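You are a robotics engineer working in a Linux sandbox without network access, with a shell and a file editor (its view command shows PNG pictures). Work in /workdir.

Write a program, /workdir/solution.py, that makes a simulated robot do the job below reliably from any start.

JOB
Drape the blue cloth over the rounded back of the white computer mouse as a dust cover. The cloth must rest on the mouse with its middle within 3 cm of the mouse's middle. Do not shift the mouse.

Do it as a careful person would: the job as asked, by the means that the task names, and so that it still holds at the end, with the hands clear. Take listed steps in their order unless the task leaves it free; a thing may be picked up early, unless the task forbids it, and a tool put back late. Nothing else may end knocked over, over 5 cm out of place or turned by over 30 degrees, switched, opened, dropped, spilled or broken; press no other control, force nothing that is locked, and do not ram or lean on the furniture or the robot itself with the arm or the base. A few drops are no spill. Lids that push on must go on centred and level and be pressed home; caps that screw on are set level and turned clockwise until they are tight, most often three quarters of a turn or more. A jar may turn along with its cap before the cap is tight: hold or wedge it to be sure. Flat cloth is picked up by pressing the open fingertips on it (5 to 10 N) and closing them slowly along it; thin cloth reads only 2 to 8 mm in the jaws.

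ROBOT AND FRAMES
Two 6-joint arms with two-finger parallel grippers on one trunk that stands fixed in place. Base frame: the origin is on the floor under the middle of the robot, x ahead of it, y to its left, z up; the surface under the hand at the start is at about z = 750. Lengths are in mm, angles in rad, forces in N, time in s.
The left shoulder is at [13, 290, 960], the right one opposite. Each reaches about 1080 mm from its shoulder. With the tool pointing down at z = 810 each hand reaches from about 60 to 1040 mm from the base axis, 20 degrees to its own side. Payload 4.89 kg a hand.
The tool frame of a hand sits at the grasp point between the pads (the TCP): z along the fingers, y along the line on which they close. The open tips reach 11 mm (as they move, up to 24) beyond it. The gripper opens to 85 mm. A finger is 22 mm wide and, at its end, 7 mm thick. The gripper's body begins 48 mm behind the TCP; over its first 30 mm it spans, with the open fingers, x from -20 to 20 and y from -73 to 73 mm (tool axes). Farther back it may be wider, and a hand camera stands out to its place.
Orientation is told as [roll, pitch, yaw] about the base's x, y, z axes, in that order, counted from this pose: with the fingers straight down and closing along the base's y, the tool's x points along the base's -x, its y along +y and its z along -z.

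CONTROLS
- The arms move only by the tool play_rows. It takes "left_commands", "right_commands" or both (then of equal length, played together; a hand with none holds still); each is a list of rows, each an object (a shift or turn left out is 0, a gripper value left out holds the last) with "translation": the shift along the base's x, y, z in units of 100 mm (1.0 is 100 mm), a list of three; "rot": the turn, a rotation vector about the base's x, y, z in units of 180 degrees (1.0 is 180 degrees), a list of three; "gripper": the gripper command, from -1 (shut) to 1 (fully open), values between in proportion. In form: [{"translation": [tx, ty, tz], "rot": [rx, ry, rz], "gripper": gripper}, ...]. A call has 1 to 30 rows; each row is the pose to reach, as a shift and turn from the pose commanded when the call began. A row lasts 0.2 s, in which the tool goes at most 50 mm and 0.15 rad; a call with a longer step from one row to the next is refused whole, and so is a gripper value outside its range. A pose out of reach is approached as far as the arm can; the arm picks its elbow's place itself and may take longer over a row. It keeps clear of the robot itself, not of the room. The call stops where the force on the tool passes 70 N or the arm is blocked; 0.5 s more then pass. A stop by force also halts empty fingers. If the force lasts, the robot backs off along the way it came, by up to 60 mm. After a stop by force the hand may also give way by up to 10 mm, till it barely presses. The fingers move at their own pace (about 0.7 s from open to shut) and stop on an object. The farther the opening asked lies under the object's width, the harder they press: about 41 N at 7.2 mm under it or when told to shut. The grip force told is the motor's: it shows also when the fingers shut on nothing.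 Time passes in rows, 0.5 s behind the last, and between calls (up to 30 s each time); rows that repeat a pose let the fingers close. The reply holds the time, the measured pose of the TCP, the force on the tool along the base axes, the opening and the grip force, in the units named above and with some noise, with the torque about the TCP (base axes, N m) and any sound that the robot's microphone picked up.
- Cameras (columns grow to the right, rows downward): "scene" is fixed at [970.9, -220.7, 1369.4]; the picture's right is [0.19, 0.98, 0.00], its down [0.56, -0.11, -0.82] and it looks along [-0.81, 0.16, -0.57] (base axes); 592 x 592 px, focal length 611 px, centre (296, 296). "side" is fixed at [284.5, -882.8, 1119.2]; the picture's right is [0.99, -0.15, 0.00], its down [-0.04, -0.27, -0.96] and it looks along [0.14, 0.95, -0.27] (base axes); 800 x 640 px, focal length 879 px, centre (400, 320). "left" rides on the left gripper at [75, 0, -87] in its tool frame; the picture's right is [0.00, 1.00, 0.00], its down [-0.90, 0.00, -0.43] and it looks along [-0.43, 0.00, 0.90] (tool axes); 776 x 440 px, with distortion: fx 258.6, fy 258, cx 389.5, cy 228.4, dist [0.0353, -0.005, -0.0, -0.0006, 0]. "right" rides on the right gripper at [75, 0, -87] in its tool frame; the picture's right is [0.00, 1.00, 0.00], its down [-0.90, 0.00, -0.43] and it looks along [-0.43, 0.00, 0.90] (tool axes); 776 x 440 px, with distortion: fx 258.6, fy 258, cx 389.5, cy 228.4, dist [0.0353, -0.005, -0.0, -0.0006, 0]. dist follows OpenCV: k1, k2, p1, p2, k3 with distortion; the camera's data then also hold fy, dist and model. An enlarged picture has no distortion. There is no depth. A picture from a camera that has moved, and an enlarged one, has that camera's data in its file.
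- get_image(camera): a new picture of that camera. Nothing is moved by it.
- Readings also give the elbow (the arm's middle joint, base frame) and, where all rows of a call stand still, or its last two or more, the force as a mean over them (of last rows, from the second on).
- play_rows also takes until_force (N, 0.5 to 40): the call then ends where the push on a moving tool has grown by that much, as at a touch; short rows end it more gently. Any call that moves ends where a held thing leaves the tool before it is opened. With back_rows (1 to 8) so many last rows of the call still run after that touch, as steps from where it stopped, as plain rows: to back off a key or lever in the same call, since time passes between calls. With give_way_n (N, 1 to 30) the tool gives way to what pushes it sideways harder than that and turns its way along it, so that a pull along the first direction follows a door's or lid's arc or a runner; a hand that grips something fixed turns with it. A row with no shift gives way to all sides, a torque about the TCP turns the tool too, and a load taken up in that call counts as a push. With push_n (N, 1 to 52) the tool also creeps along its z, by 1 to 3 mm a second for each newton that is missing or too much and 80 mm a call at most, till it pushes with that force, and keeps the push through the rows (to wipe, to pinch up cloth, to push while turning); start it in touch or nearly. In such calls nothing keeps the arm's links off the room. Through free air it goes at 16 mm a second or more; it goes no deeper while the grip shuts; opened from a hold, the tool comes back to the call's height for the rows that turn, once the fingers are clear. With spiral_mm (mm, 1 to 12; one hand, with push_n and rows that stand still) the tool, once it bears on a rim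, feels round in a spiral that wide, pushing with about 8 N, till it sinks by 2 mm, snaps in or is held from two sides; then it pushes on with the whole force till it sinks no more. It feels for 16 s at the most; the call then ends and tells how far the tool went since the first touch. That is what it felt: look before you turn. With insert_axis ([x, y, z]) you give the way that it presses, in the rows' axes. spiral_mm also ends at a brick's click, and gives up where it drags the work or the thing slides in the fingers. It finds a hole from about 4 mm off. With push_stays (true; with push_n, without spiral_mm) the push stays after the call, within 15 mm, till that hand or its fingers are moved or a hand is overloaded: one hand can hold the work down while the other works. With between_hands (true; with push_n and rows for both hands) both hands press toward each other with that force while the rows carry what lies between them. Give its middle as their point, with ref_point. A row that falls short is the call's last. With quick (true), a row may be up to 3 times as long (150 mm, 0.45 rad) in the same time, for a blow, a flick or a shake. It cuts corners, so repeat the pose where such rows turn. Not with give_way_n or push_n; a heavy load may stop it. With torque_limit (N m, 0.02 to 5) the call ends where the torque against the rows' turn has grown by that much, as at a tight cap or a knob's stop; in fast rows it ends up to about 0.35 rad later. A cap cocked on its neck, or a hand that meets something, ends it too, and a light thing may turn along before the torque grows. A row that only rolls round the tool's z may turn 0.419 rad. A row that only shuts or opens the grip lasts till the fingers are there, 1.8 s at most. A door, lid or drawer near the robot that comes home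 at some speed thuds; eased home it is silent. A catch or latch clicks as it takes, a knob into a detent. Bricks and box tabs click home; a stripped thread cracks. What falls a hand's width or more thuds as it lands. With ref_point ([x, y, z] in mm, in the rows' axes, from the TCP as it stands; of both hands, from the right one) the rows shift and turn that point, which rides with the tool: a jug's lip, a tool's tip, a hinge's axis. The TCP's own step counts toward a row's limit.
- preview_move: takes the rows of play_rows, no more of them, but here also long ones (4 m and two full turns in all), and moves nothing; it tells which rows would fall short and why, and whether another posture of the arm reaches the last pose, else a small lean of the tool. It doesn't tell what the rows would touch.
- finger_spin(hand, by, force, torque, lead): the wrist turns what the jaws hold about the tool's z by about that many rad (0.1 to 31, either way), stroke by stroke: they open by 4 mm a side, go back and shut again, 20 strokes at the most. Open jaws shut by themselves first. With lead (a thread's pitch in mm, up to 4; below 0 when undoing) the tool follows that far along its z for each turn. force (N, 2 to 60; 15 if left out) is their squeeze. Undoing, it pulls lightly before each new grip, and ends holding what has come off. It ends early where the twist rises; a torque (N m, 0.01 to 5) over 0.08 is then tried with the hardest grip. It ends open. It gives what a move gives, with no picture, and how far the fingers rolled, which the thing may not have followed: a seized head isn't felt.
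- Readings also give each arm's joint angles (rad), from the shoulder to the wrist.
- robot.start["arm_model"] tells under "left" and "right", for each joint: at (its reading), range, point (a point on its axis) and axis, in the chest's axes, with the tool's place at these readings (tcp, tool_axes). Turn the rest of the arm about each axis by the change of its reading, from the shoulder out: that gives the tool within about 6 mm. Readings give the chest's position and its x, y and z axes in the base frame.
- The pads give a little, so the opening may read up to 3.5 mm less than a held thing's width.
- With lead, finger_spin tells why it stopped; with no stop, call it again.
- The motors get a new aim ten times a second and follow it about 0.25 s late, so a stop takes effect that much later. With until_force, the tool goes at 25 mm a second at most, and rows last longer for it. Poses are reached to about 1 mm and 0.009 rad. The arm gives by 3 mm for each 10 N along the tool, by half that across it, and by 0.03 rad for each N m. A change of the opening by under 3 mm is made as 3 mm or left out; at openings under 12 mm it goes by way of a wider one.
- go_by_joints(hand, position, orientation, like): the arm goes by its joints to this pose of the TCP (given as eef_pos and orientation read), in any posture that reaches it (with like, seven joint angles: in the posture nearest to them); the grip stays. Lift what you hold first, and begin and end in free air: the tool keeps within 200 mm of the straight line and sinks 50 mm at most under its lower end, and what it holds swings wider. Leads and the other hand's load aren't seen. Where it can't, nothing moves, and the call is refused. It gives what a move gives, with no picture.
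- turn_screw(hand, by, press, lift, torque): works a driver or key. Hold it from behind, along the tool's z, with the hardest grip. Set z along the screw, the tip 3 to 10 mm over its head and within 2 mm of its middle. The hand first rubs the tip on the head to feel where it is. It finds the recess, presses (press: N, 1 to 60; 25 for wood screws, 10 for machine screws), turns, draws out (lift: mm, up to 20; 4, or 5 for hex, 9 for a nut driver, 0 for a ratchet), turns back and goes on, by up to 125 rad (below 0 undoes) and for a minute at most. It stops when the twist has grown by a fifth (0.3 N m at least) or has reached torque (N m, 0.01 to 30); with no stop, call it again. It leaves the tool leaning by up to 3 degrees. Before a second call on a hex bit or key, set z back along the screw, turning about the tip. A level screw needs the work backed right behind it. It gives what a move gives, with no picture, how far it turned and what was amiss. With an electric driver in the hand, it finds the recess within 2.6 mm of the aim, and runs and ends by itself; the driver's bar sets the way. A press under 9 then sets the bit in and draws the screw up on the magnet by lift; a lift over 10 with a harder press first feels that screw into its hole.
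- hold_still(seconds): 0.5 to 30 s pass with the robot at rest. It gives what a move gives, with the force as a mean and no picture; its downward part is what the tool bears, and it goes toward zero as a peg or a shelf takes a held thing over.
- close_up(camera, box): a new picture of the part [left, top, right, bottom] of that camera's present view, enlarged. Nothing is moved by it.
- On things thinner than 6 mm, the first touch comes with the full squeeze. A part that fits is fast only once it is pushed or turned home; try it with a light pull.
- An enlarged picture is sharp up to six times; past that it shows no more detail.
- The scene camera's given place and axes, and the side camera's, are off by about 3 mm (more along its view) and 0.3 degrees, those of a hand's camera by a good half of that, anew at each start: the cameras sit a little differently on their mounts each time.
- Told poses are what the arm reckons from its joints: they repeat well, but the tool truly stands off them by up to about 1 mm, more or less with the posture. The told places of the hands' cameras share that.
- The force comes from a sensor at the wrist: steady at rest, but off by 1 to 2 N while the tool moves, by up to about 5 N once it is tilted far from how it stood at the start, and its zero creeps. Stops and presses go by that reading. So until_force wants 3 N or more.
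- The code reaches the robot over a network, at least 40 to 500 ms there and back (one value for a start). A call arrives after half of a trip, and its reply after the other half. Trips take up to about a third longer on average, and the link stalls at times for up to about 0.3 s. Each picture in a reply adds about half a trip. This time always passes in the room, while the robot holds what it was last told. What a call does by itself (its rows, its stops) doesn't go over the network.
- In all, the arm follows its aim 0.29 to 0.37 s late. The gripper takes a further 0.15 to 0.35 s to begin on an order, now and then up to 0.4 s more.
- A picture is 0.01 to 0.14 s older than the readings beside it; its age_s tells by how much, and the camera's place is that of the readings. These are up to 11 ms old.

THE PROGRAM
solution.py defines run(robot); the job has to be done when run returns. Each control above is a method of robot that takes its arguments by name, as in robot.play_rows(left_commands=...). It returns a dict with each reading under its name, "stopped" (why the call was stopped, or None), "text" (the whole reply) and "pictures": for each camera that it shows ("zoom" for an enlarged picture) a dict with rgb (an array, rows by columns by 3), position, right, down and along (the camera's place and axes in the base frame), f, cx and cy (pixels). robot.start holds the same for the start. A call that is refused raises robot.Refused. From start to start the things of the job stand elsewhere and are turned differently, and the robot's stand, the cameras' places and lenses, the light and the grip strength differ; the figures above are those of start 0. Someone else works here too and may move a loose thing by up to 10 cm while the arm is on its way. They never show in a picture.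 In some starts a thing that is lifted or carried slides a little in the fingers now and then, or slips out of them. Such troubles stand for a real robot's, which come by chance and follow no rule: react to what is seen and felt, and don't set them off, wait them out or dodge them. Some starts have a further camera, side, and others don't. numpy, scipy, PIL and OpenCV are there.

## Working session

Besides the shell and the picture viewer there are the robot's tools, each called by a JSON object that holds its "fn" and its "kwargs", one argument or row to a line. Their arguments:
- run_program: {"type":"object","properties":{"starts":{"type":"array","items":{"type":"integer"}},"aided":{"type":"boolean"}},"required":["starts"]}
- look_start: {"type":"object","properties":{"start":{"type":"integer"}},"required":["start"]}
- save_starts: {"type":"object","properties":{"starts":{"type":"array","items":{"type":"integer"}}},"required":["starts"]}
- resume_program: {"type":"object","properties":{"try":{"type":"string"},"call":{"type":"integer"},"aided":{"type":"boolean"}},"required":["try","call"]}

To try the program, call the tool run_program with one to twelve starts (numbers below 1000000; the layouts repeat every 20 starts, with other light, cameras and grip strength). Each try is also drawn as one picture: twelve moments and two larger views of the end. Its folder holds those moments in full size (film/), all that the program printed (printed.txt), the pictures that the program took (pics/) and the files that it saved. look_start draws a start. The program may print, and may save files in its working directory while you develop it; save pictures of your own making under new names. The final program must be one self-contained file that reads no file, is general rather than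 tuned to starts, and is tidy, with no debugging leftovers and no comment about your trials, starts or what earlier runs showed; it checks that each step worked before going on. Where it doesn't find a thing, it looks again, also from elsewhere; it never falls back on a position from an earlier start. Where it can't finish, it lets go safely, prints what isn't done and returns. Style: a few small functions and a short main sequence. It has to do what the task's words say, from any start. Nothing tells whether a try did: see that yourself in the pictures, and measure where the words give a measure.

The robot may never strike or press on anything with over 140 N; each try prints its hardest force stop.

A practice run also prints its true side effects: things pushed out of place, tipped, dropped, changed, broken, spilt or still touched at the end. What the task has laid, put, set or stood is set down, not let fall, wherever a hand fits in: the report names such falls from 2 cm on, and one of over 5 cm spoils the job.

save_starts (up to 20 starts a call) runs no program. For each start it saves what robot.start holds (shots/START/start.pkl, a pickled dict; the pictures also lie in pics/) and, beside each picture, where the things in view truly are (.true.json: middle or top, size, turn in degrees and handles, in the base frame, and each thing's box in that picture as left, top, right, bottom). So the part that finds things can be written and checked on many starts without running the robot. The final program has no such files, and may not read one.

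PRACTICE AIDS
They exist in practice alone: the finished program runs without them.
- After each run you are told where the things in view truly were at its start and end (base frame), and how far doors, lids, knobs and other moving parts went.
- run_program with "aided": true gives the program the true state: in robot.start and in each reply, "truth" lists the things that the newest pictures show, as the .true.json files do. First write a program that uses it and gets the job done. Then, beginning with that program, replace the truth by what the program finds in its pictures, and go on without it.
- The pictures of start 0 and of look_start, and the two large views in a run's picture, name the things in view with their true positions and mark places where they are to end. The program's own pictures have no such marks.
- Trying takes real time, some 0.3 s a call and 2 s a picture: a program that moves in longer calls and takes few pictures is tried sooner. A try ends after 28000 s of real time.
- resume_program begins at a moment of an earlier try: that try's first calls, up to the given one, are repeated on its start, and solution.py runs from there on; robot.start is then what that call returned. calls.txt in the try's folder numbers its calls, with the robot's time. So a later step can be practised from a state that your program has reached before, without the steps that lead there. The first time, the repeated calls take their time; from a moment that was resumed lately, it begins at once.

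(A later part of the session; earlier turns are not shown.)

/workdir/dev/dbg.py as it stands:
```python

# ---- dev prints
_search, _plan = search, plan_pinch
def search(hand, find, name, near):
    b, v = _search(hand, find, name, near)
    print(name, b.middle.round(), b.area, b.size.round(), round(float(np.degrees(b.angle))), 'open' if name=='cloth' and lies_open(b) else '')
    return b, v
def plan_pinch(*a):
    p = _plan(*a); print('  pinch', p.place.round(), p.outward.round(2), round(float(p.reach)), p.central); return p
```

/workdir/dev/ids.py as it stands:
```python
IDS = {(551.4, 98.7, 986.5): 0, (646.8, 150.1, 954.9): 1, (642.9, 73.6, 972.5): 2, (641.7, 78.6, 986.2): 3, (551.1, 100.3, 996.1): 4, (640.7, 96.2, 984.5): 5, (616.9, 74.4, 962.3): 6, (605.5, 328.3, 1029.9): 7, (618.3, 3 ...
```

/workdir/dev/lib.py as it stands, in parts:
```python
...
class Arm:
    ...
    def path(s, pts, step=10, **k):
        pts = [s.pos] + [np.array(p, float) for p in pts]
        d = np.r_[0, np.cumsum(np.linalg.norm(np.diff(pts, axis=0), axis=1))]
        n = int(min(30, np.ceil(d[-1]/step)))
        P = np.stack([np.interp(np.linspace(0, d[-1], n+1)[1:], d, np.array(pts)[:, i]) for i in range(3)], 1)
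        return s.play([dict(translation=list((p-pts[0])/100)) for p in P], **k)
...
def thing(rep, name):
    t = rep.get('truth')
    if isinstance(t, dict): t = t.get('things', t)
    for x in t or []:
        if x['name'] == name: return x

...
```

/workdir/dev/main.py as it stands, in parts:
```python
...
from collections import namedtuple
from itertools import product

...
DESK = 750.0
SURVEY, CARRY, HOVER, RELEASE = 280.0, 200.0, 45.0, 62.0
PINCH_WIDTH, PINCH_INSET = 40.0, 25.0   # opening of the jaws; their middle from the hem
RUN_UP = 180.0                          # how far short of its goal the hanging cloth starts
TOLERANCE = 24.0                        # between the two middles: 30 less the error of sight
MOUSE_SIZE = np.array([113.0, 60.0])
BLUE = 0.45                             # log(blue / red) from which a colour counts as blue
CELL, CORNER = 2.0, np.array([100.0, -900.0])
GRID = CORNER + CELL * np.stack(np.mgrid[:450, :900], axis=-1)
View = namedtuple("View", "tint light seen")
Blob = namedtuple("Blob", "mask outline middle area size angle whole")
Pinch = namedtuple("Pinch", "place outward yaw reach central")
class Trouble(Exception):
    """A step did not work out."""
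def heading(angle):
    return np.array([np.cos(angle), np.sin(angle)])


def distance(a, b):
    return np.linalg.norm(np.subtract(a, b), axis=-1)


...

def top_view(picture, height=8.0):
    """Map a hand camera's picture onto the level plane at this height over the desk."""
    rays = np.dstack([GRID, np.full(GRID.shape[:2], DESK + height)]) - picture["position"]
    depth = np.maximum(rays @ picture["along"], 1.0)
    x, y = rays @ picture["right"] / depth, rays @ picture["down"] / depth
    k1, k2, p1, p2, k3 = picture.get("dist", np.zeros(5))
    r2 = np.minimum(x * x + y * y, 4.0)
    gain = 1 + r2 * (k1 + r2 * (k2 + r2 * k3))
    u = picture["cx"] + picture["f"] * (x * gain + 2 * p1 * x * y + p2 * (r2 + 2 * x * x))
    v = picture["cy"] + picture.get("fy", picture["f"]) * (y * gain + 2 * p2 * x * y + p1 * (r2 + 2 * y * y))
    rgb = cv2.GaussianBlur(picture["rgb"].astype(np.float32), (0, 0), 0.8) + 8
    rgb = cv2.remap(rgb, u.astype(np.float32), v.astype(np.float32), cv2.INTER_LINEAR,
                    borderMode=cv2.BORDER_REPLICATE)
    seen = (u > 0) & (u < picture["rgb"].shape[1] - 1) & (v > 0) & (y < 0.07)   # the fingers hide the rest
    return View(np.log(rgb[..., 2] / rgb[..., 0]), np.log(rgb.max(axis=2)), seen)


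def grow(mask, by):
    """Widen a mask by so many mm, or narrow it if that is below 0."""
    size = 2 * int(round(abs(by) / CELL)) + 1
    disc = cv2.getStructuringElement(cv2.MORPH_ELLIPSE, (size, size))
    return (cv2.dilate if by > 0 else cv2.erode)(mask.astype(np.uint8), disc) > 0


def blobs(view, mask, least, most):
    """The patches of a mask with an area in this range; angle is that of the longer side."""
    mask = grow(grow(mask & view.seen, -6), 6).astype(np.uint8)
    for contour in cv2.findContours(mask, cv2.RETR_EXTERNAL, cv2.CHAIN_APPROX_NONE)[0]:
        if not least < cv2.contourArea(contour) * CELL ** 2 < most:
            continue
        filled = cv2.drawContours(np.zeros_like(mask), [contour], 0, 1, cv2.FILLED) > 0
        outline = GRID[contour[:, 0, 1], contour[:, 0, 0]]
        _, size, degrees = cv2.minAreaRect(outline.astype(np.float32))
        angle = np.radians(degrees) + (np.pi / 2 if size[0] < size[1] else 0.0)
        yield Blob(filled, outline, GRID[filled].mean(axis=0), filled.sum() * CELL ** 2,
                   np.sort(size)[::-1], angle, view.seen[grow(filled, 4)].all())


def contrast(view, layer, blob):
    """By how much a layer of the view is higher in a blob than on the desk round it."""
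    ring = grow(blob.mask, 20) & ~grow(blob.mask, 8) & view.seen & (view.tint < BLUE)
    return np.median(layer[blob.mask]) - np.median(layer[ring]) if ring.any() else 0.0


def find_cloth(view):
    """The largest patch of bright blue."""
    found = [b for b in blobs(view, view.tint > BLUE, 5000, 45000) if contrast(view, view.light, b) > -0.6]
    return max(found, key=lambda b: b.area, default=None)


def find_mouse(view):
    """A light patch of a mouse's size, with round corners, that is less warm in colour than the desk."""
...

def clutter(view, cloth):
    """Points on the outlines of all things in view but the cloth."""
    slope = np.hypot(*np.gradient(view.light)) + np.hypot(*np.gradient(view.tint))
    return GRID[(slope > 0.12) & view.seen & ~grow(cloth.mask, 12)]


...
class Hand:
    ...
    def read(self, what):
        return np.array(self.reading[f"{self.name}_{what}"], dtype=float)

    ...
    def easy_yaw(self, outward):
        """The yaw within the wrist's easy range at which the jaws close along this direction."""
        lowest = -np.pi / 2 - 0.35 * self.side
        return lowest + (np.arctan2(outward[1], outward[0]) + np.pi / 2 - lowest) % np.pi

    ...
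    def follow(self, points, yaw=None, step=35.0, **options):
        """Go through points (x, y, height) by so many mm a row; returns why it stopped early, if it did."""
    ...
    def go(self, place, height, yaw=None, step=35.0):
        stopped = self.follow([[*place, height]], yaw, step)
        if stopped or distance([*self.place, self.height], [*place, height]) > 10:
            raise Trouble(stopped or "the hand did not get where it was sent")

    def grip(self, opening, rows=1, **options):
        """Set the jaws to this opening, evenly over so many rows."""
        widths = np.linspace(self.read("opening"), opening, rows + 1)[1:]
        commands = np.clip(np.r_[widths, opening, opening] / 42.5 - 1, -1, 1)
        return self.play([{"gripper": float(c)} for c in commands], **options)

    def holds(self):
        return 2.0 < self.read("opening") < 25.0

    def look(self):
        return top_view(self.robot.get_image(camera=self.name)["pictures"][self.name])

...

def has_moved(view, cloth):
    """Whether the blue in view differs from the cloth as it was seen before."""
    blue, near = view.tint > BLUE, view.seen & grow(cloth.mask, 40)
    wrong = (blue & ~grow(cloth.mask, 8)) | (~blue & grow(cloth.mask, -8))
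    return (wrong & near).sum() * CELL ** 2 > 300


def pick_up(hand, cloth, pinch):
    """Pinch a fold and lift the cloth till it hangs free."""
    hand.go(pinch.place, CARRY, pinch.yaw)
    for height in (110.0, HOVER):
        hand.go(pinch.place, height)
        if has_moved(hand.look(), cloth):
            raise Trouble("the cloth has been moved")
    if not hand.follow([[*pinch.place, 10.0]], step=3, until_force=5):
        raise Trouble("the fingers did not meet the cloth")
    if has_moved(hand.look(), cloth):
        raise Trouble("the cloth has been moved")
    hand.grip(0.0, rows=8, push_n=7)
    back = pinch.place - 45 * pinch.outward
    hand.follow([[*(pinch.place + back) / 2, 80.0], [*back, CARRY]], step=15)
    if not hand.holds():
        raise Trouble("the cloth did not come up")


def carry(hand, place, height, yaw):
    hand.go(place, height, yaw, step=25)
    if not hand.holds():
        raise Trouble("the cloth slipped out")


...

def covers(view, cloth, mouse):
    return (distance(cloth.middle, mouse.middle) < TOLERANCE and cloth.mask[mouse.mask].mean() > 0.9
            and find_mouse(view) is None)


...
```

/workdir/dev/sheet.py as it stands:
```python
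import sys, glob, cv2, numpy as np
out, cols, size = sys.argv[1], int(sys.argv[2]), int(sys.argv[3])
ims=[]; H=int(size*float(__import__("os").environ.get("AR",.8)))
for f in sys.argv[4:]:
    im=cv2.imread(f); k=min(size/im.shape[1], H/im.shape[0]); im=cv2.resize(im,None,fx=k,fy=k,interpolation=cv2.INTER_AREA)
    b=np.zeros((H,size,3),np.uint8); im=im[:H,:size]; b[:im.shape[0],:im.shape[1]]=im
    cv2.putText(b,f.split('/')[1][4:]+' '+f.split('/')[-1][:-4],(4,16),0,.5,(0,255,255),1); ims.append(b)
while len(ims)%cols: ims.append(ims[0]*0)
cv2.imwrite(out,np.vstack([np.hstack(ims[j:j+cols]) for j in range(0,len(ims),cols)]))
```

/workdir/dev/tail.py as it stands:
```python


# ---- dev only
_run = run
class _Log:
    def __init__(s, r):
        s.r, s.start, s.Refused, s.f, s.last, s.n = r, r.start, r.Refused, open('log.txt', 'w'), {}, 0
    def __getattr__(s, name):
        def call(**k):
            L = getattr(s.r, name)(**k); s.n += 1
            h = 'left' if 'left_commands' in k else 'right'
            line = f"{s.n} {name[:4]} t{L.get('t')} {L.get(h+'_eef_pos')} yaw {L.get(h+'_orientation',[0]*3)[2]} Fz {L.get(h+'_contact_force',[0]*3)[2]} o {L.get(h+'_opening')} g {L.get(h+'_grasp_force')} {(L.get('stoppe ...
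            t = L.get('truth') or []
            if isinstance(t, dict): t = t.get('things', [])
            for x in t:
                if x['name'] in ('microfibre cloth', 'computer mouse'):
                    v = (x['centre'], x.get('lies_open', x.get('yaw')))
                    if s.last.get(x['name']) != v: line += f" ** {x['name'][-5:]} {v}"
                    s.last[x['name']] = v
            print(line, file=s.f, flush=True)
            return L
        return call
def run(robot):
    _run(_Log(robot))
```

{"fn": "run_program", "kwargs": {
  "starts": [116,117,118,121],
  "aided": true
}}

```text
start 116: the program ran to its end; ended at 63 s after 39 calls; force stops 0; side effects: none; picture: runs/010_start116/film.png
truly, at the start (base frame, mm): microfibre cloth middle [404.0, -212.0, 753.0], its own corners [[316.0, -150.0, 757.0], [342.0, -295.0, 753.0], [487.0, -272.0, 756.0], [461.0, -127.0, 753.0]], 100% lying open; computer mouse middle [350.0, 40.0, 762.0], turned -90.0 degrees; fisheye lens middle [651.0, -42.0, 835.0], turned -90.0 degrees; focus ring middle [651.0, -42.0, 824.0], turned to 60.0 degrees (shut 0.0, open 120.0); camera antenna middle [638.0, -50.0, 817.0], turned to 1.3 degrees (shut 0.0, open 90.0); door camera middle [651.0, -42.0, 792.0], turned -152.0 degrees; right arrow key middle [614.0, 176.0, 759.0], slid to -0.0 (shut 0.0, open 2.0); down arrow key middle [602.0, 191.0, 759.0], slid to -0.0 (shut 0.0, open 2.0); up arrow key middle [610.0, 195.0, 759.0], slid to -0.0 (shut 0.0, open 2.0); rear cover middle [651.0, -42.0, 768.0], turned -152.0 degrees; right shift key middle [626.0, 195.0, 759.0], slid to -0.0 (shut 0.0, open 2.0); left arrow key middle [598.0, 210.0, 759.0], slid to -0.0 (shut 0.0,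 open 2.0); enter key middle [645.0, 198.0, 759.0], slid to -0.0 (shut 0.0, open 2.0); right control key middle [590.0, 227.0, 759.0], slid to -0.0 (shut 0.0, open 2.0); slash key middle [613.0, 223.0, 759.0], slid to -0.0 (shut 0.0, open 2.0); backslash key middle [666.0, 200.0, 759.0], slid to -0.0 (shut 0.0, open 2.0)
truly, at the end (base frame, mm): microfibre cloth middle [347.0, 41.0, 762.0], its own corners [[273.0, 115.0, 755.0], [277.0, -29.0, 753.0], [414.0, -32.0, 755.0], [413.0, 114.0, 753.0]], 99% lying open; computer mouse middle [350.0, 40.0, 762.0], turned -90.0 degrees; right mouse button middle [338.0, 10.0, 763.0], turned to -0.0 degrees (shut 0.0, open 2.0); scroll wheel middle [350.0, 4.0, 764.0], turned to 0.0 degrees (shut 0.0, open 360.0); left mouse button middle [362.0, 10.0, 763.0], turned to -0.0 degrees (shut 0.0, open 2.0); left control key middle [504.0, 408.0, 759.0], slid to -0.0 (shut 0.0, open 2.0); function key middle [512.0, 391.0, 759.0], slid to -0.0 (shut 0.0, open 2.0); left shift key middle [526.0, 405.0, 759.0], slid to -0.0 (shut 0.0, open 2.0); caps lock key middle [541.0, 418.0, 759.0], slid to -0.0 (shut 0.0, open 2.0); carton lid middle [515.0, 600.0, 761.0], turned -96.0 degrees; menu key middle [520.0, 374.0, 759.0], slid to -0.0 (shut 0.0, open 2.0); tab key middle [557.0, 428.0, 759.0], slid to -0.0 (shut 0.0, open 2.0); letter z key middle [539.0, 377.0, 759.0], slid to -0.0 (shut 0.0, open 2.0); backtick key middle [572.0, 441.0, 759.0], slid to -0.0 (shut 0.0, open 2.0); letter a key middle [552.0, 394.0, 759.0], slid to -0.0 (shut 0.0, open 2.0); letter q key middle [568.0, 407.0, 759.0], slid to -0.0 (shut 0.0, open 2.0)
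truly, parts that move: focus ring turns from 0 (shut) to 120 (open) degrees: 60 at the start, 60 to 60 on the way, 60 at the end; camera antenna turns from 0 (shut) to 90 (open) degrees: 1.3 at the start, 1.3 to 1.3 on the way, 1.3 at the end; right arrow key slides from 0 (shut) to 2 (open) mm: -0 at the start, -0 to -0 on the way, -0 at the end; down arrow key slides from 0 (shut) to 2 (open) mm: -0 at the start, -0 to -0 on the way, -0 at the end; up arrow key slides from 0 (shut) to 2 (open) mm: -0 at the start, -0 to -0 on the way, -0 at the end; right shift key slides from 0 (shut) to 2 (open) mm: -0 at the start, -0 to -0 on the way, -0 at the end; left arrow key slides from 0 (shut) to 2 (open) mm: -0 at the start, -0 to -0 on the way, -0 at the end; enter key slides from 0 (shut) to 2 (open) mm: -0 at the start, -0 to -0 on the way, -0 at the end
mouse [349.  41.] 6364.0 [114.  60.] 90 
cloth [ 403. -211.] 21672.0 [152. 151.] 9 open
  pinch [ 355. -219.] [-0.99 -0.16] 49 True
 mid -140 None
 mid -115 None
 mid -90 None
 mid -65 None
cloth [346.  42.] 20252.0 [152. 143.] 92 open
Done: the cloth lies over the mouse.

start 117: the program ran to its end; ended at 65 s after 41 calls; force stops 0; side effects: none; picture: runs/010_start117/film.png
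truly, at the start (base frame, mm): microfibre cloth middle [404.0, -112.0, 753.0], its own corners [[316.0, -50.0, 757.0], [342.0, -195.0, 753.0], [487.0, -172.0, 756.0], [461.0, -27.0, 753.0]], 100% lying open; computer mouse middle [350.0, 140.0, 762.0], turned -90.0 degrees; plastic grass middle [785.0, 355.0, 830.0], turned -73.0 degrees; function nine key middle [667.0, 385.0, 759.0], slid to -0.0 (shut 0.0, open 2.0); function ten key middle [675.0, 368.0, 759.0], slid to -0.0 (shut 0.0, open 2.0); function eight key middle [659.0, 403.0, 759.0], slid to -0.0 (shut 0.0, open 2.0); zero key middle [654.0, 369.0, 759.0], slid to -0.0 (shut 0.0, open 2.0); function eleven key middle [683.0, 351.0, 759.0], slid to -0.0 (shut 0.0, open 2.0); nine key middle [646.0, 386.0, 759.0], slid to -0.0 (shut 0.0, open 2.0); function seven key middle [651.0, 420.0, 759.0], slid to -0.0 (shut 0.0, open 2.0); minus key middle [662.0, 351.0, 759.0], slid to -0.0 (shut 0.0, open 2.0); eight key middle [638.0, 403.0, 759.0], slid to -0.0 (shut 0.0, open 2.0); function twelve key middle [692.0, 334.0, 759.0], slid to -0.0 (shut 0.0, open 2.0); letter o key middle [633.0, 369.0, 759.0], slid to -0.0 (shut 0.0, open 2.0); equals key middle [670.0, 334.0, 759.0], slid to -0.0 (shut 0.0, open 2.0); function six key middle [643.0, 437.0, 759.0], slid to -0.0 (shut 0.0, open 2.0)
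truly, at the end (base frame, mm): microfibre cloth middle [355.0, 139.0, 762.0], its own corners [[290.0, 218.0, 754.0], [279.0, 78.0, 753.0], [416.0, 60.0, 755.0], [427.0, 206.0, 753.0]], 95% lying open; computer mouse middle [350.0, 140.0, 762.0], turned -90.0 degrees; scroll wheel middle [350.0, 104.0, 764.0], turned to 0.0 degrees (shut 0.0, open 360.0); right mouse button middle [338.0, 110.0, 763.0], turned to -0.0 degrees (shut 0.0, open 2.0); left mouse button middle [362.0, 111.0, 763.0], turned to -0.0 degrees (shut 0.0, open 2.0); left control key middle [504.0, 508.0, 759.0], slid to -0.0 (shut 0.0, open 2.0); function key middle [512.0, 491.0, 759.0], slid to -0.0 (shut 0.0, open 2.0); menu key middle [520.0, 474.0, 759.0], slid to -0.0 (shut 0.0, open 2.0); left shift key middle [526.0, 506.0, 759.0], slid to -0.0 (shut 0.0, open 2.0); left alt key middle [529.0, 454.0, 759.0], slid to -0.0 (shut 0.0, open 2.0); letter z key middle [539.0, 478.0, 759.0], slid to -0.0 (shut 0.0, open 2.0); caps lock key middle [541.0, 518.0, 759.0], slid to -0.0 (shut 0.0, open 2.0); letter x key middle [547.0, 460.0, 759.0], slid to -0.0 (shut 0.0, open 2.0); letter a key middle [552.0, 494.0, 759.0], slid to -0.0 (shut 0.0, open 2.0); letter c key middle [556.0, 443.0, 759.0], slid to -0.0 (shut 0.0, open 2.0); letter s key middle [560.0, 477.0, 759.0], slid to -0.0 (shut 0.0, open 2.0)
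truly, parts that move: function nine key slides from 0 (shut) to 2 (open) mm: -0 at the start, -0 to -0 on the way, -0 at the end; function ten key slides from 0 (shut) to 2 (open) mm: -0 at the start, -0 to -0 on the way, -0 at the end; function eight key slides from 0 (shut) to 2 (open) mm: -0 at the start, -0 to -0 on the way, -0 at the end; zero key slides from 0 (shut) to 2 (open) mm: -0 at the start, -0 to -0 on the way, -0 at the end; function eleven key slides from 0 (shut) to 2 (open) mm: -0 at the start, -0 to -0 on the way, -0 at the end; nine key slides from 0 (shut) to 2 (open) mm: -0 at the start, -0 to -0 on the way, -0 at the end; function seven key slides from 0 (shut) to 2 (open) mm: -0 at the start, -0 to -0 on the way, -0 at the end; minus key slides from 0 (shut) to 2 (open) mm: -0 at the start, -0 to -0 on the way, -0 at the end
mouse [350. 138.] 6452.0 [112.  60.] 90 
cloth [ 404. -114.] 21084.0 [150. 149.] 9 open
  pinch [ 356. -122.] [-0.99 -0.16] 49 True
 mid -140 None
 mid -115 None
 mid -90 None
 mid -65 None
cloth [355. 137.] 19108.0 [153. 139.] 87 open
Done: the cloth lies over the mouse.

start 118: the program ran to its end; ended at 59 s after 39 calls; force stops 0; side effects: none; picture: runs/010_start118/film.png
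truly, at the start (base frame, mm): microfibre cloth middle [404.0, -212.0, 753.0], its own corners [[316.0, -150.0, 757.0], [342.0, -295.0, 753.0], [487.0, -272.0, 756.0], [461.0, -127.0, 753.0]], 100% lying open; computer mouse middle [350.0, 40.0, 762.0], turned -90.0 degrees; fisheye lens middle [651.0, -42.0, 835.0], turned -90.0 degrees; focus ring middle [651.0, -42.0, 824.0], turned to 60.0 degrees (shut 0.0, open 120.0); camera antenna middle [638.0, -50.0, 817.0], turned to 1.3 degrees (shut 0.0, open 90.0); door camera middle [651.0, -42.0, 792.0], turned -152.0 degrees; right arrow key middle [614.0, 176.0, 759.0], slid to -0.0 (shut 0.0, open 2.0); right shift key middle [626.0, 195.0, 759.0], slid to -0.0 (shut 0.0, open 2.0); down arrow key middle [602.0, 191.0, 759.0], slid to -0.0 (shut 0.0, open 2.0); enter key middle [645.0, 199.0, 759.0], slid to -0.0 (shut 0.0, open 2.0); up arrow key middle [610.0, 195.0, 759.0], slid to -0.0 (shut 0.0, open 2.0); backslash key middle [665.0, 200.0, 759.0], slid to -0.0 (shut 0.0, open 2.0); rear cover middle [651.0, -42.0, 768.0], turned -152.0 degrees; left arrow key middle [598.0, 210.0, 759.0], slid to -0.0 (shut 0.0, open 2.0); close-bracket key middle [657.0, 217.0, 759.0], slid to -0.0 (shut 0.0, open 2.0); backspace key middle [681.0, 213.0, 759.0], slid to -0.0 (shut 0.0, open 2.0)
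truly, at the end (base frame, mm): microfibre cloth middle [353.0, 35.0, 762.0], its own corners [[292.0, 118.0, 754.0], [274.0, -25.0, 753.0], [411.0, -47.0, 755.0], [427.0, 99.0, 753.0]], 96% lying open; computer mouse middle [350.0, 40.0, 762.0], turned -90.0 degrees; right mouse button middle [338.0, 10.0, 763.0], turned to -0.0 degrees (shut 0.0, open 2.0); scroll wheel middle [350.0, 4.0, 764.0], turned to 0.0 degrees (shut 0.0, open 360.0); left mouse button middle [362.0, 11.0, 763.0], turned to -0.0 degrees (shut 0.0, open 2.0); left control key middle [504.0, 408.0, 759.0], slid to -0.0 (shut 0.0, open 2.0); function key middle [512.0, 391.0, 759.0], slid to -0.0 (shut 0.0, open 2.0); left shift key middle [526.0, 406.0, 759.0], slid to -0.0 (shut 0.0, open 2.0); caps lock key middle [541.0, 418.0, 759.0], slid to -0.0 (shut 0.0, open 2.0); carton lid middle [515.0, 600.0, 761.0], turned -96.0 degrees; menu key middle [520.0, 374.0, 759.0], slid to -0.0 (shut 0.0, open 2.0); tab key middle [557.0, 428.0, 759.0], slid to -0.0 (shut 0.0, open 2.0); letter z key middle [539.0, 378.0, 759.0], slid to -0.0 (shut 0.0, open 2.0); backtick key middle [572.0, 441.0, 759.0], slid to -0.0 (shut 0.0, open 2.0); letter a key middle [552.0, 394.0, 759.0], slid to -0.0 (shut 0.0, open 2.0); letter q key middle [567.0, 407.0, 759.0], slid to -0.0 (shut 0.0, open 2.0)
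truly, parts that move: focus ring turns from 0 (shut) to 120 (open) degrees: 60 at the start, 60 to 60 on the way, 60 at the end; camera antenna turns from 0 (shut) to 90 (open) degrees: 1.3 at the start, 1.3 to 1.3 on the way, 1.3 at the end; right arrow key slides from 0 (shut) to 2 (open) mm: -0 at the start, -0 to -0 on the way, -0 at the end; right shift key slides from 0 (shut) to 2 (open) mm: -0 at the start, -0 to -0 on the way, -0 at the end; down arrow key slides from 0 (shut) to 2 (open) mm: -0 at the start, -0 to -0 on the way, -0 at the end; enter key slides from 0 (shut) to 2 (open) mm: -0 at the start, -0 to -0 on the way, -0 at the end; up arrow key slides from 0 (shut) to 2 (open) mm: -0 at the start, -0 to -0 on the way, -0 at the end; backslash key slides from 0 (shut) to 2 (open) mm: -0 at the start, -0 to -0 on the way, -0 at the end
mouse [346.  39.] 6360.0 [114.  60.] 90 
cloth [ 400. -214.] 21312.0 [151. 150.] 99 open
  pinch [ 352. -222.] [-0.99 -0.16] 48 True
 mid -140 None
 mid -115 None
 mid -90 None
 mid -65 None
cloth [349.  33.] 19868.0 [157. 142.] 84 open
Done: the cloth lies over the mouse.

start 121: the program ran to its end; ended at 66 s after 39 calls; force stops 0; side effects: none; picture: runs/010_start121/film.png
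truly, at the start (base frame, mm): microfibre cloth middle [404.0, -212.0, 753.0], its own corners [[316.0, -150.0, 757.0], [342.0, -295.0, 753.0], [487.0, -272.0, 756.0], [461.0, -127.0, 753.0]], 100% lying open; computer mouse middle [350.0, 40.0, 762.0], turned -90.0 degrees; fisheye lens middle [651.0, -42.0, 835.0], turned -90.0 degrees; focus ring middle [651.0, -42.0, 824.0], turned to 60.0 degrees (shut 0.0, open 120.0); camera antenna middle [638.0, -50.0, 817.0], turned to 1.3 degrees (shut 0.0, open 90.0); door camera middle [651.0, -42.0, 792.0], turned -152.0 degrees; rear cover middle [651.0, -42.0, 768.0], turned -152.0 degrees; right arrow key middle [614.0, 176.0, 759.0], slid to -0.0 (shut 0.0, open 2.0); plastic grass middle [785.0, 255.0, 830.0], turned -73.0 degrees; right shift key middle [626.0, 195.0, 759.0], slid to -0.0 (shut 0.0, open 2.0); down arrow key middle [602.0, 191.0, 759.0], slid to -0.0 (shut 0.0, open 2.0); enter key middle [645.0, 198.0, 759.0], slid to -0.0 (shut 0.0, open 2.0); up arrow key middle [610.0, 195.0, 759.0], slid to -0.0 (shut 0.0, open 2.0); backslash key middle [666.0, 200.0, 759.0], slid to -0.0 (shut 0.0, open 2.0); left arrow key middle [598.0, 210.0, 759.0], slid to -0.0 (shut 0.0, open 2.0); backspace key middle [681.0, 213.0, 759.0], slid to -0.0 (shut 0.0, open 2.0)
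truly, at the end (base frame, mm): microfibre cloth middle [350.0, 42.0, 764.0], its own corners [[284.0, 120.0, 755.0], [274.0, -13.0, 753.0], [410.0, -38.0, 754.0], [423.0, 107.0, 753.0]], 92% lying open; computer mouse middle [350.0, 40.0, 762.0], turned -90.0 degrees; scroll wheel middle [350.0, 4.0, 764.0], turned to -0.0 degrees (shut 0.0, open 360.0); right mouse button middle [338.0, 10.0, 763.0], turned to -0.0 degrees (shut 0.0, open 2.0); left mouse button middle [362.0, 10.0, 763.0], turned to -0.0 degrees (shut 0.0, open 2.0); left control key middle [504.0, 408.0, 759.0], slid to -0.0 (shut 0.0, open 2.0); function key middle [512.0, 391.0, 759.0], slid to -0.0 (shut 0.0, open 2.0); left shift key middle [526.0, 405.0, 759.0], slid to -0.0 (shut 0.0, open 2.0); caps lock key middle [541.0, 418.0, 759.0], slid to -0.0 (shut 0.0, open 2.0); carton lid middle [515.0, 600.0, 761.0], turned -96.0 degrees; menu key middle [520.0, 374.0, 759.0], slid to -0.0 (shut 0.0, open 2.0); tab key middle [557.0, 428.0, 759.0], slid to -0.0 (shut 0.0, open 2.0); letter z key middle [539.0, 377.0, 759.0], slid to -0.0 (shut 0.0, open 2.0); backtick key middle [572.0, 441.0, 759.0], slid to -0.0 (shut 0.0, open 2.0); letter a key middle [552.0, 394.0, 759.0], slid to -0.0 (shut 0.0, open 2.0); letter q key middle [568.0, 407.0, 759.0], slid to -0.0 (shut 0.0, open 2.0)
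truly, parts that move: focus ring turns from 0 (shut) to 120 (open) degrees: 60 at the start, 60 to 60 on the way, 60 at the end; camera antenna turns from 0 (shut) to 90 (open) degrees: 1.3 at the start, 1.3 to 1.3 on the way, 1.3 at the end; right arrow key slides from 0 (shut) to 2 (open) mm: -0 at the start, -0 to -0 on the way, -0 at the end; right shift key slides from 0 (shut) to 2 (open) mm: -0 at the start, -0 to -0 on the way, -0 at the end; down arrow key slides from 0 (shut) to 2 (open) mm: -0 at the start, -0 to -0 on the way, -0 at the end; enter key slides from 0 (shut) to 2 (open) mm: -0 at the start, -0 to -0 on the way, -0 at the end; up arrow key slides from 0 (shut) to 2 (open) mm: -0 at the start, -0 to -0 on the way, -0 at the end; backslash key slides from 0 (shut) to 2 (open) mm: -0 at the start, -0 to -0 on the way, -0 at the end
mouse [351.  38.] 6312.0 [114.  60.] 90 
cloth [ 405. -213.] 21404.0 [151. 151.] 9 open
  pinch [ 357. -221.] [-0.99 -0.16] 49 True
 mid -140 None
 mid -115 None
 mid -90 None
 mid -65 None
cloth [353.  40.] 19072.0 [150. 141.] 86 open
Done: the cloth lies over the mouse.
```

```bash
cd /workdir; ls runs/010_start116/pics | grep right.png; AR=0.567 python dev/sheet.py dev/s.png 3 520 $(ls runs/010_start116/pics/*_right.png | tail -6) $(ls runs/010_start121/pics/*_right.png | tail -6)
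```

```text
000_right.png
008_right.png
010_right.png
012_right.png
016_right.png
018_right.png
021_right.png
027_right.png
031_right.png
034_right.png
036_right.png
038_right.png
049_right.png
```

View /workdir/dev/s.png

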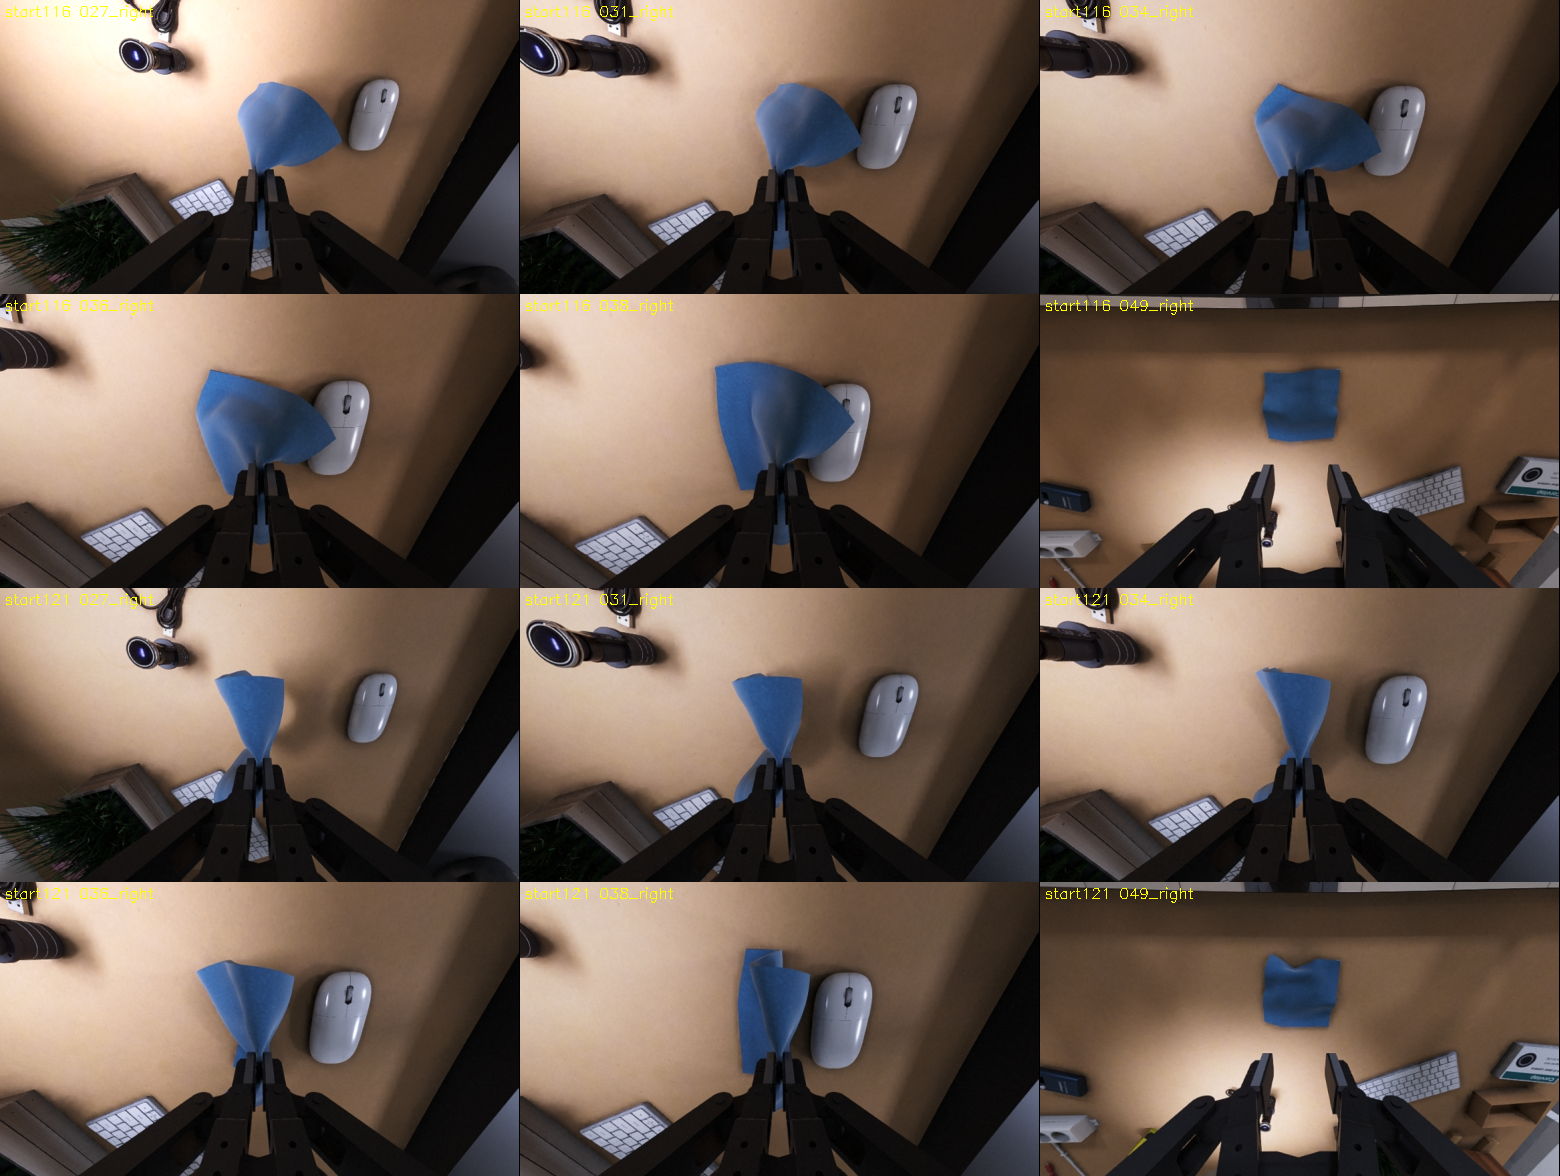

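```bash
cd /workdir; python - <<'E'
s=open('dev/main.py').read()
s=s.replace('''def top_view(picture, height=8.0):
    """Map a hand camera's picture onto the level plane at this height over the desk."""
    rays = np.dstack([GRID, np.full(GRID.shape[:2], DESK + height)]) - picture["position"]
''','''def top_view(picture, opening):
    """Map a hand camera's picture onto a level plane just over the desk."""
    rays = np.dstack([GRID, np.full(GRID.shape[:2], DESK + 8)]) - picture["position"]
''')
s=s.replace('''    seen = (u > 0) & (u < picture["rgb"].shape[1] - 1) & (v > 0) & (y < 0.07)   # the fingers hide the rest
''','''    fingers = (y > 0.3) | ((y > 0.07) & (np.abs(x) < 0.17 + opening / 220))
    seen = (u > 0) & (u < picture["rgb"].shape[1] - 1) & (v > 0) & ~fingers
''')
s=s.replace('''        return top_view(self.robot.get_image(camera=self.name)["pictures"][self.name])''',
'''        return top_view(self.robot.get_image(camera=self.name)["pictures"][self.name], self.read("opening"))''')
s=s.replace('"mask outline middle area size angle whole"','"mask outline middle area size angle tint whole"')
s=s.replace('''np.sort(size)[::-1], angle, view.seen''','''np.sort(size)[::-1], angle, np.median(view.tint[filled]), view.seen''')
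s=s.replace('''def contrast(view, layer, blob):
    """By how much a layer of the view is higher in a blob than on the desk round it."""
    ring = grow(blob.mask, 20) & ~grow(blob.mask, 8) & view.seen & (view.tint < BLUE)
    return np.median(layer[blob.mask]) - np.median(layer[ring]) if ring.any() else 0.0
''','''def desk_level(view, layer, blob):
    """The value of a layer of the view on the desk round a blob."""
    ring = grow(blob.mask, 20) & ~grow(blob.mask, 8) & view.seen & (view.tint < BLUE)
    return np.median(layer[ring if ring.any() else blob.mask])


def contrast(view, layer, blob):
    return np.median(layer[blob.mask]) - desk_level(view, layer, blob)
''')
a=s.index('def has_moved'); b=s.index('def pick_up')
s=s[:a]+s[b:]
s=s.replace('''def clutter(view, cloth):''','''def cloth_moved(view, cloth):
    """Whether the blue in view differs from the cloth as it was seen before."""
    blue, near = view.tint > BLUE, view.seen & grow(cloth.mask, 40)
    wrong = (blue & ~grow(cloth.mask, 8)) | (~blue & grow(cloth.mask, -8))
    return (wrong & near).sum() * CELL ** 2 > 300


def mouse_moved(view, mouse):
    """Whether bare desk shows where the mouse was seen before."""
    bare = view.tint < 0.7 * desk_level(view, view.tint, mouse) + 0.3 * mouse.tint
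    return (bare & view.seen & grow(mouse.mask, -8)).sum() * CELL ** 2 > 300


def clutter(view, cloth):''').replace('has_moved(','cloth_moved(')
a=s.index('def carry'); b=s.index('def covers')
s=s[:a]+'''def carry(hand, points, yaw=None, step=25.0):
    """Move the held cloth through these points, and check that it is still held."""
    stopped = hand.follow(points, yaw, step)
    if stopped or not hand.holds():
        raise Trouble(stopped or "the cloth slipped out")


def draw(hand, goal, forward, course):
    """Trail the cloth slowly along a course of (way from goal along forward, height)."""
    carry(hand, [[*(goal + way * forward), height] for way, height in course], step=10)


def sight_mouse(hand, place, yaw):
    """Find the mouse past the hanging cloth, from this place or else from higher up beside it."""
    for aside, height in ((0, CARRY), (130, SURVEY)):
        carry(hand, [[*(place + aside * heading(yaw)), height]], yaw)
        mouse = find_mouse(hand.look())
        if mouse:
            return mouse
    raise Trouble("the mouse is not where it was")


def line_up(hand, mouse, pinch):
    """Trail the cloth up to the mouse's side; returns the mouse as it is now, and the way across it."""
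    lead = np.sign(pinch.outward @ heading(pinch.yaw + np.pi / 2))
    for _ in range(5):
        yaw = hand.easy_yaw(heading(mouse.angle + np.pi / 2))
        forward = lead * heading(yaw + np.pi / 2)
        before, mouse = mouse, sight_mouse(hand, mouse.middle - RUN_UP * forward, yaw)
        if distance(mouse.middle, before.middle) < 15:
            draw(hand, mouse.middle, forward, DESCENT)
            if not mouse_moved(hand.look(), mouse):
                return mouse, forward
            carry(hand, [[*hand.place, CARRY]])
    raise Trouble("the mouse does not stay put")


def lay(hand, goal, forward, reach):
    """Draw the cloth on till its middle, which is reach behind the fold, lies on goal, and release it."""
    draw(hand, goal, forward, [(-20, 80), (reach - 17, RELEASE)])
    hand.grip(PINCH_WIDTH, rows=5)
    hand.go(hand.place, CARRY, step=20)


def let_go(hand, spot, pinch):
    """Spread the cloth on a free spot of the desk if it is still held, and raise the open hand."""
    with suppress(Trouble):
        if hand.holds():
            carry(hand, [[*hand.place, CARRY], [*(spot - RUN_UP * pinch.outward), CARRY]], pinch.yaw)
            draw(hand, spot, pinch.outward, DESCENT)
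            lay(hand, spot, pinch.outward, pinch.reach)
    hand.grip(PINCH_WIDTH)
    hand.go(hand.place, SURVEY)


'''+s[b:]
s=s.replace('from itertools','from contextlib import suppress\nfrom itertools')
s=s.replace('TOLERANCE =','DESCENT = [(-RUN_UP, CARRY), (-170, 165), (-115, 125), (-65, 100)]\nTOLERANCE =')
open('dev/main.py','w').write(s)
E
cat runs/010_start116/pics/038_right.json; echo
cat > dev/tmid.py <<'E'
import sys, glob, json, cv2
sys.path.insert(0,'dev')
from main import *
def load(f):
    j=json.load(open(f[:-4]+'.json')); j={k:(np.array(v) if isinstance(v,list) else v) for k,v in j.items()}
    j['rgb']=cv2.imread(f)[...,::-1].copy(); return j
if __name__=='__main__':
  rows=[]
  for d in sorted(glob.glob('runs/010_*')):
    fs=sorted(glob.glob(d+'/pics/*_right.png'))
    m=find_mouse(top_view(load(fs[-6]),6)); v=top_view(load(fs[-2]),6)
    print(d, m.middle.round(), m.size.round(), round(m.tint,2), round(desk_level(v,v.tint,m),2))
    out=[]
    for dx,dy in [(0,0),(10,0),(-10,0),(0,10),(0,-10),(20,0),(-20,0),(0,20),(0,-20),(30,0),(-30,0),(0,30),(0,-30),(60,0),(-60,0)]:
        mm=m._replace(mask=np.roll(m.mask,(-dx//2,-dy//2),(0,1)))
        bare = v.tint < 0.7 * desk_level(v, v.tint, mm) + 0.3 * m.tint
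        out.append(f'{dx},{dy}:{(bare & v.seen & grow(mm.mask, -8)).sum()*4}')
    print('  ',' '.join(out))
    im=np.clip((v.tint+1)*120,0,255).astype(np.uint8); im=cv2.cvtColor(im,cv2.COLOR_GRAY2BGR); im[~v.seen]//=3
    im[m.mask&~grow(m.mask,-2)]=(0,0,255); i,j=((m.middle-CORNER)/2).astype(int)
    rows.append(cv2.resize(im[i-60:i+100,j-70:j+70],None,fx=2,fy=2,interpolation=0))
  cv2.imwrite('dev/s.png',np.hstack(rows))
E
python dev/tmid.py
```

```text
{"position": [411.8, -34.1, 937.1], "right": [-1.0, 0.0026, 0.0021], "down": [0.0032, 0.9018, 0.4323], "along": [-0.0007, 0.4323, -0.9018], "f": 258.6, "cx": 389.5, "cy": 228.4, "fy": 258.0, "dist": [0.0353, -0.005, -0.0, -0.0006, 0], "model": "radial", "age_s": 0.03}
runs/010_start116 [347.  41.] [114.  62.] 0.05 -0.55
   0,0:0 10,0:312 -10,0:0 0,10:40 0,-10:0 20,0:1296 -20,0:0 0,20:464 0,-20:356 30,0:2296 -30,0:40 0,30:948 0,-30:804 60,0:4400 -60,0:0
runs/010_start117 [351. 141.] [114.  62.] -0.03 -0.63
   0,0:0 10,0:148 -10,0:4 0,10:16 0,-10:0 20,0:1104 -20,0:52 0,20:432 0,-20:372 30,0:2100 -30,0:268 0,30:900 0,-30:828 60,0:4284 -60,0:24
runs/010_start118 [349.  38.] [112.  62.] 0.06 -0.54
   0,0:0 10,0:172 -10,0:4 0,10:4 0,-10:0 20,0:1136 -20,0:112 0,20:392 0,-20:320 30,0:2120 -30,0:336 0,30:844 0,-30:768 60,0:4292 -60,0:108
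runs/010_start121 [352.  42.] [112.  60.] 0.15 -0.44
   0,0:0 10,0:40 -10,0:112 0,10:36 0,-10:0 20,0:972 -20,0:748 0,20:416 0,-20:344 30,0:1952 -30,0:1328 0,30:876 0,-30:800 60,0:4080 -60,0:456
```

View /workdir/dev/s.png

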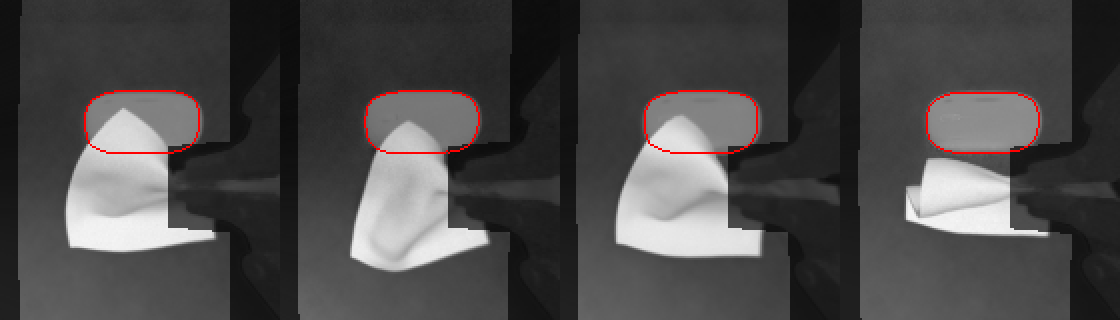

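```bash
cd /workdir; python - <<'E'
s=open('dev/main.py').read()
a=s.index('def cloth_moved'); b=s.index('def clutter')
s=s[:a]+'''def differs(patch, seen, thing):
    """Whether a patch of colour, as far as it is seen, differs from the thing's earlier outline."""
    wrong = (patch & grow(thing.mask, 24) & ~grow(thing.mask, 8)) | (~patch & grow(thing.mask, -8))
    return (wrong & seen).sum() * CELL ** 2 > 300


def cloth_moved(view, cloth):
    return differs(view.tint > BLUE, view.seen, cloth)


def mouse_moved(view, mouse):
    pale = view.tint > (mouse.tint + desk_level(view, view.tint, mouse)) / 2
    behind_cloth = grow(grow(view.tint > BLUE, 30), -26)
    return differs(pale, view.seen & ~behind_cloth, mouse)


'''+s[b:]
open('dev/main.py','w').write(s)
E
cat > dev/tmid2.py <<'E'
import sys, glob
sys.path.insert(0,'dev')
import main
from main import *
from tmid import load
def cnt(patch, seen, thing):
    wrong = (patch & grow(thing.mask, 24) & ~grow(thing.mask, 8)) | (~patch & grow(thing.mask, -8))
    return (wrong & seen).sum() * 4
main.differs=cnt
for d in sorted(glob.glob('runs/010_*')):
    fs=sorted(glob.glob(d+'/pics/*_right.png'))
    m=find_mouse(top_view(load(fs[-6]),6)); v=top_view(load(fs[-2]),6)
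    print(d, [int(mouse_moved(top_view(load(f),6),m)) for f in fs[-6:-1]], 'final', mouse_moved(top_view(load(fs[-1]),40),m))
    print('  ',' '.join(f'{dx},{dy}:{mouse_moved(v,m._replace(mask=np.roll(m.mask,(-dx//2,-dy//2),(0,1))))}' for dx,dy in [(10,0),(-10,0),(0,10),(0,-10),(20,0),(-20,0),(0,20),(0,-20),(30,0),(-30,0),(0,30),(0,-30),(60,0),(-60,0),(-100,0)]))
    c=find_cloth(top_view(load(fs[-10]),40)); print('   cloth', c.middle.round(), [int(cloth_moved(top_view(load(f),40),c)) for f in fs[-9:-6]])
    vb=top_view(load(fs[-2]),6); ins=grow(grow(vb.tint>BLUE,30),-36)&vb.seen; print('   min tint in cloth', np.percentile(vb.tint[ins],[0,1,5,50]).round(2))
E
python dev/tmid2.py
```

```text
runs/010_start116 [4, 0, 0, 0, 0] final 0
   10,0:332 -10,0:12 0,10:208 0,-10:44 20,0:1564 -20,0:1024 0,20:1096 0,-20:804 30,0:3020 -30,0:1492 0,30:1804 0,-30:1380 60,0:5836 -60,0:524 -100,0:0
   cloth [ 403. -211.] [0, 0, 0]
   min tint in cloth [0.22 0.32 0.41 0.75]
runs/010_start117 [0, 68, 100, 88, 0] final 0
   10,0:248 -10,0:124 0,10:136 0,-10:88 20,0:1660 -20,0:1220 0,20:1064 0,-20:988 30,0:3236 -30,0:1936 0,30:1856 0,-30:1676 60,0:6008 -60,0:916 -100,0:0
   cloth [ 404. -114.] [0, 0, 0]
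   min tint in cloth [0.24 0.41 0.46 0.64]
runs/010_start118 [24, 40, 16, 28, 0] final 0
   10,0:308 -10,0:100 0,10:216 0,-10:68 20,0:1704 -20,0:1256 0,20:1092 0,-20:792 30,0:3192 -30,0:1664 0,30:1764 0,-30:1344 60,0:5932 -60,0:696 -100,0:0
   cloth [ 400. -214.] [8, 24, 20]
   min tint in cloth [0.15 0.21 0.34 0.74]
runs/010_start121 [0, 0, 0, 0, 0] final 0
   10,0:256 -10,0:400 0,10:188 0,-10:68 20,0:2256 -20,0:2080 0,20:1088 0,-20:972 30,0:3956 -30,0:2712 0,30:1816 0,-30:1812 60,0:5776 -60,0:1712 -100,0:656
   cloth [ 405. -213.] [0, 0, 0]
   min tint in cloth [0.19 0.49 0.57 0.92]
```

```bash
cd /workdir; head -c 600 dev/ids.py; cat > dev/inj.py <<'E'

# ---- dev: injected troubles
_sight, _lay, _carry, _plan2, _search2 = sight_mouse, lay, carry, plan_pinch, search
ST = dict(n=0)
def once(k):
    if ST['mode'] == k and not ST.get('done'):
        ST['done'] = True; print('  INJECT', k); return True
def shifted(b, d):
    return b._replace(middle=b.middle + d, outline=b.outline + d, mask=np.roll(b.mask, (int(d[0]//2), int(d[1]//2)), (0, 1)))
def drop(hand):
    hand.grip(25.0); hand.grip(0.0)
def sight_mouse(hand, place, yaw):
    if once('drop'):
        hand.follow([[*((hand.place*2 + place) / 3), CARRY]], (hand.yaw + yaw) / 2); drop(hand)
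    m = _sight(hand, place, yaw)
    if once('drop2'): drop(hand)
    if once('midmove'): return shifted(m, np.array([14., 0.]))
    return m
def lay(hand, goal, forward, reach):
    if once('offx'): goal = goal + [-36, 0]
    if once('offx2'): goal = goal + [34, 0]
    if once('offy'): goal = goal + [0, 45]
    if once('drop3'): drop(hand)
    _lay(hand, goal, forward, reach)
def plan_pinch(hand, cloth, mouse, things, shun):
    for k, d in dict(hemx=(1, 0), hemy=(0, 1), hemy2=(0, -1)).items():
        if once(k):
            things = np.array([cloth.middle + 50 * np.array(e) for e in ((1,0),(-1,0),(0,1),(0,-1)) if e != d])
    return _plan2(hand, cloth, mouse, things, shun)
def search(hand, find, name, near):
    b, v = _search2(hand, find, name, near)
    if name == 'cloth' and once('clothmove'): b = shifted(b, np.array([0., 30.]))
    if name == 'mouse' and once('mousemove'): ST['done'] = False; ST['mode'] = 'mm2'
    return b, v
_lineup = line_up
def line_up(hand, mouse, pinch):
    if once('mmx'): mouse = shifted(mouse, np.array([-90., 0.]))
    if once('mmy'): mouse = shifted(mouse, np.array([0., -100.]))
    return _lineup(hand, mouse, pinch)
_run0 = run
def run(robot):
    ST['mode'] = MODES[IDS[tuple(robot.start['left_eef_pos'])]]
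    _run0(robot)
E
echo "MODES={0:'drop',1:'drop2',2:'drop3',3:'offx',4:'offy',5:'hemx'}" > dev/modes.py
cat dev/ids.py dev/modes.py dev/main.py dev/dbg.py dev/inj.py dev/tail.py > solution.py; python -c "import solution"
```

```text
IDS = {(551.4, 98.7, 986.5): 0, (646.8, 150.1, 954.9): 1, (642.9, 73.6, 972.5): 2, (641.7, 78.6, 986.2): 3, (551.1, 100.3, 996.1): 4, (640.7, 96.2, 984.5): 5, (616.9, 74.4, 962.3): 6, (605.5, 328.3, 1029.9): 7, (618.3, 323.1, 1021.7): 8, (631.6, 54.4, 953.1): 9, (635.3, 342.9, 1019.4): 10, (545.7, 128.2, 1020.0): 11, (544.0, 135.3, 1035.5): 12, (555.0, 74.0, 1037.1): 13, (552.3, 97.3, 1053.1): 14, (559.3, 35.9, 1060.2): 15, (641.2, 86.3, 975.2): 16, (704.2, 340.4, 955.2): 17, (638.9, 62.3, 979.7): 18, (559.9, -24.0, 962.6): 19}
```

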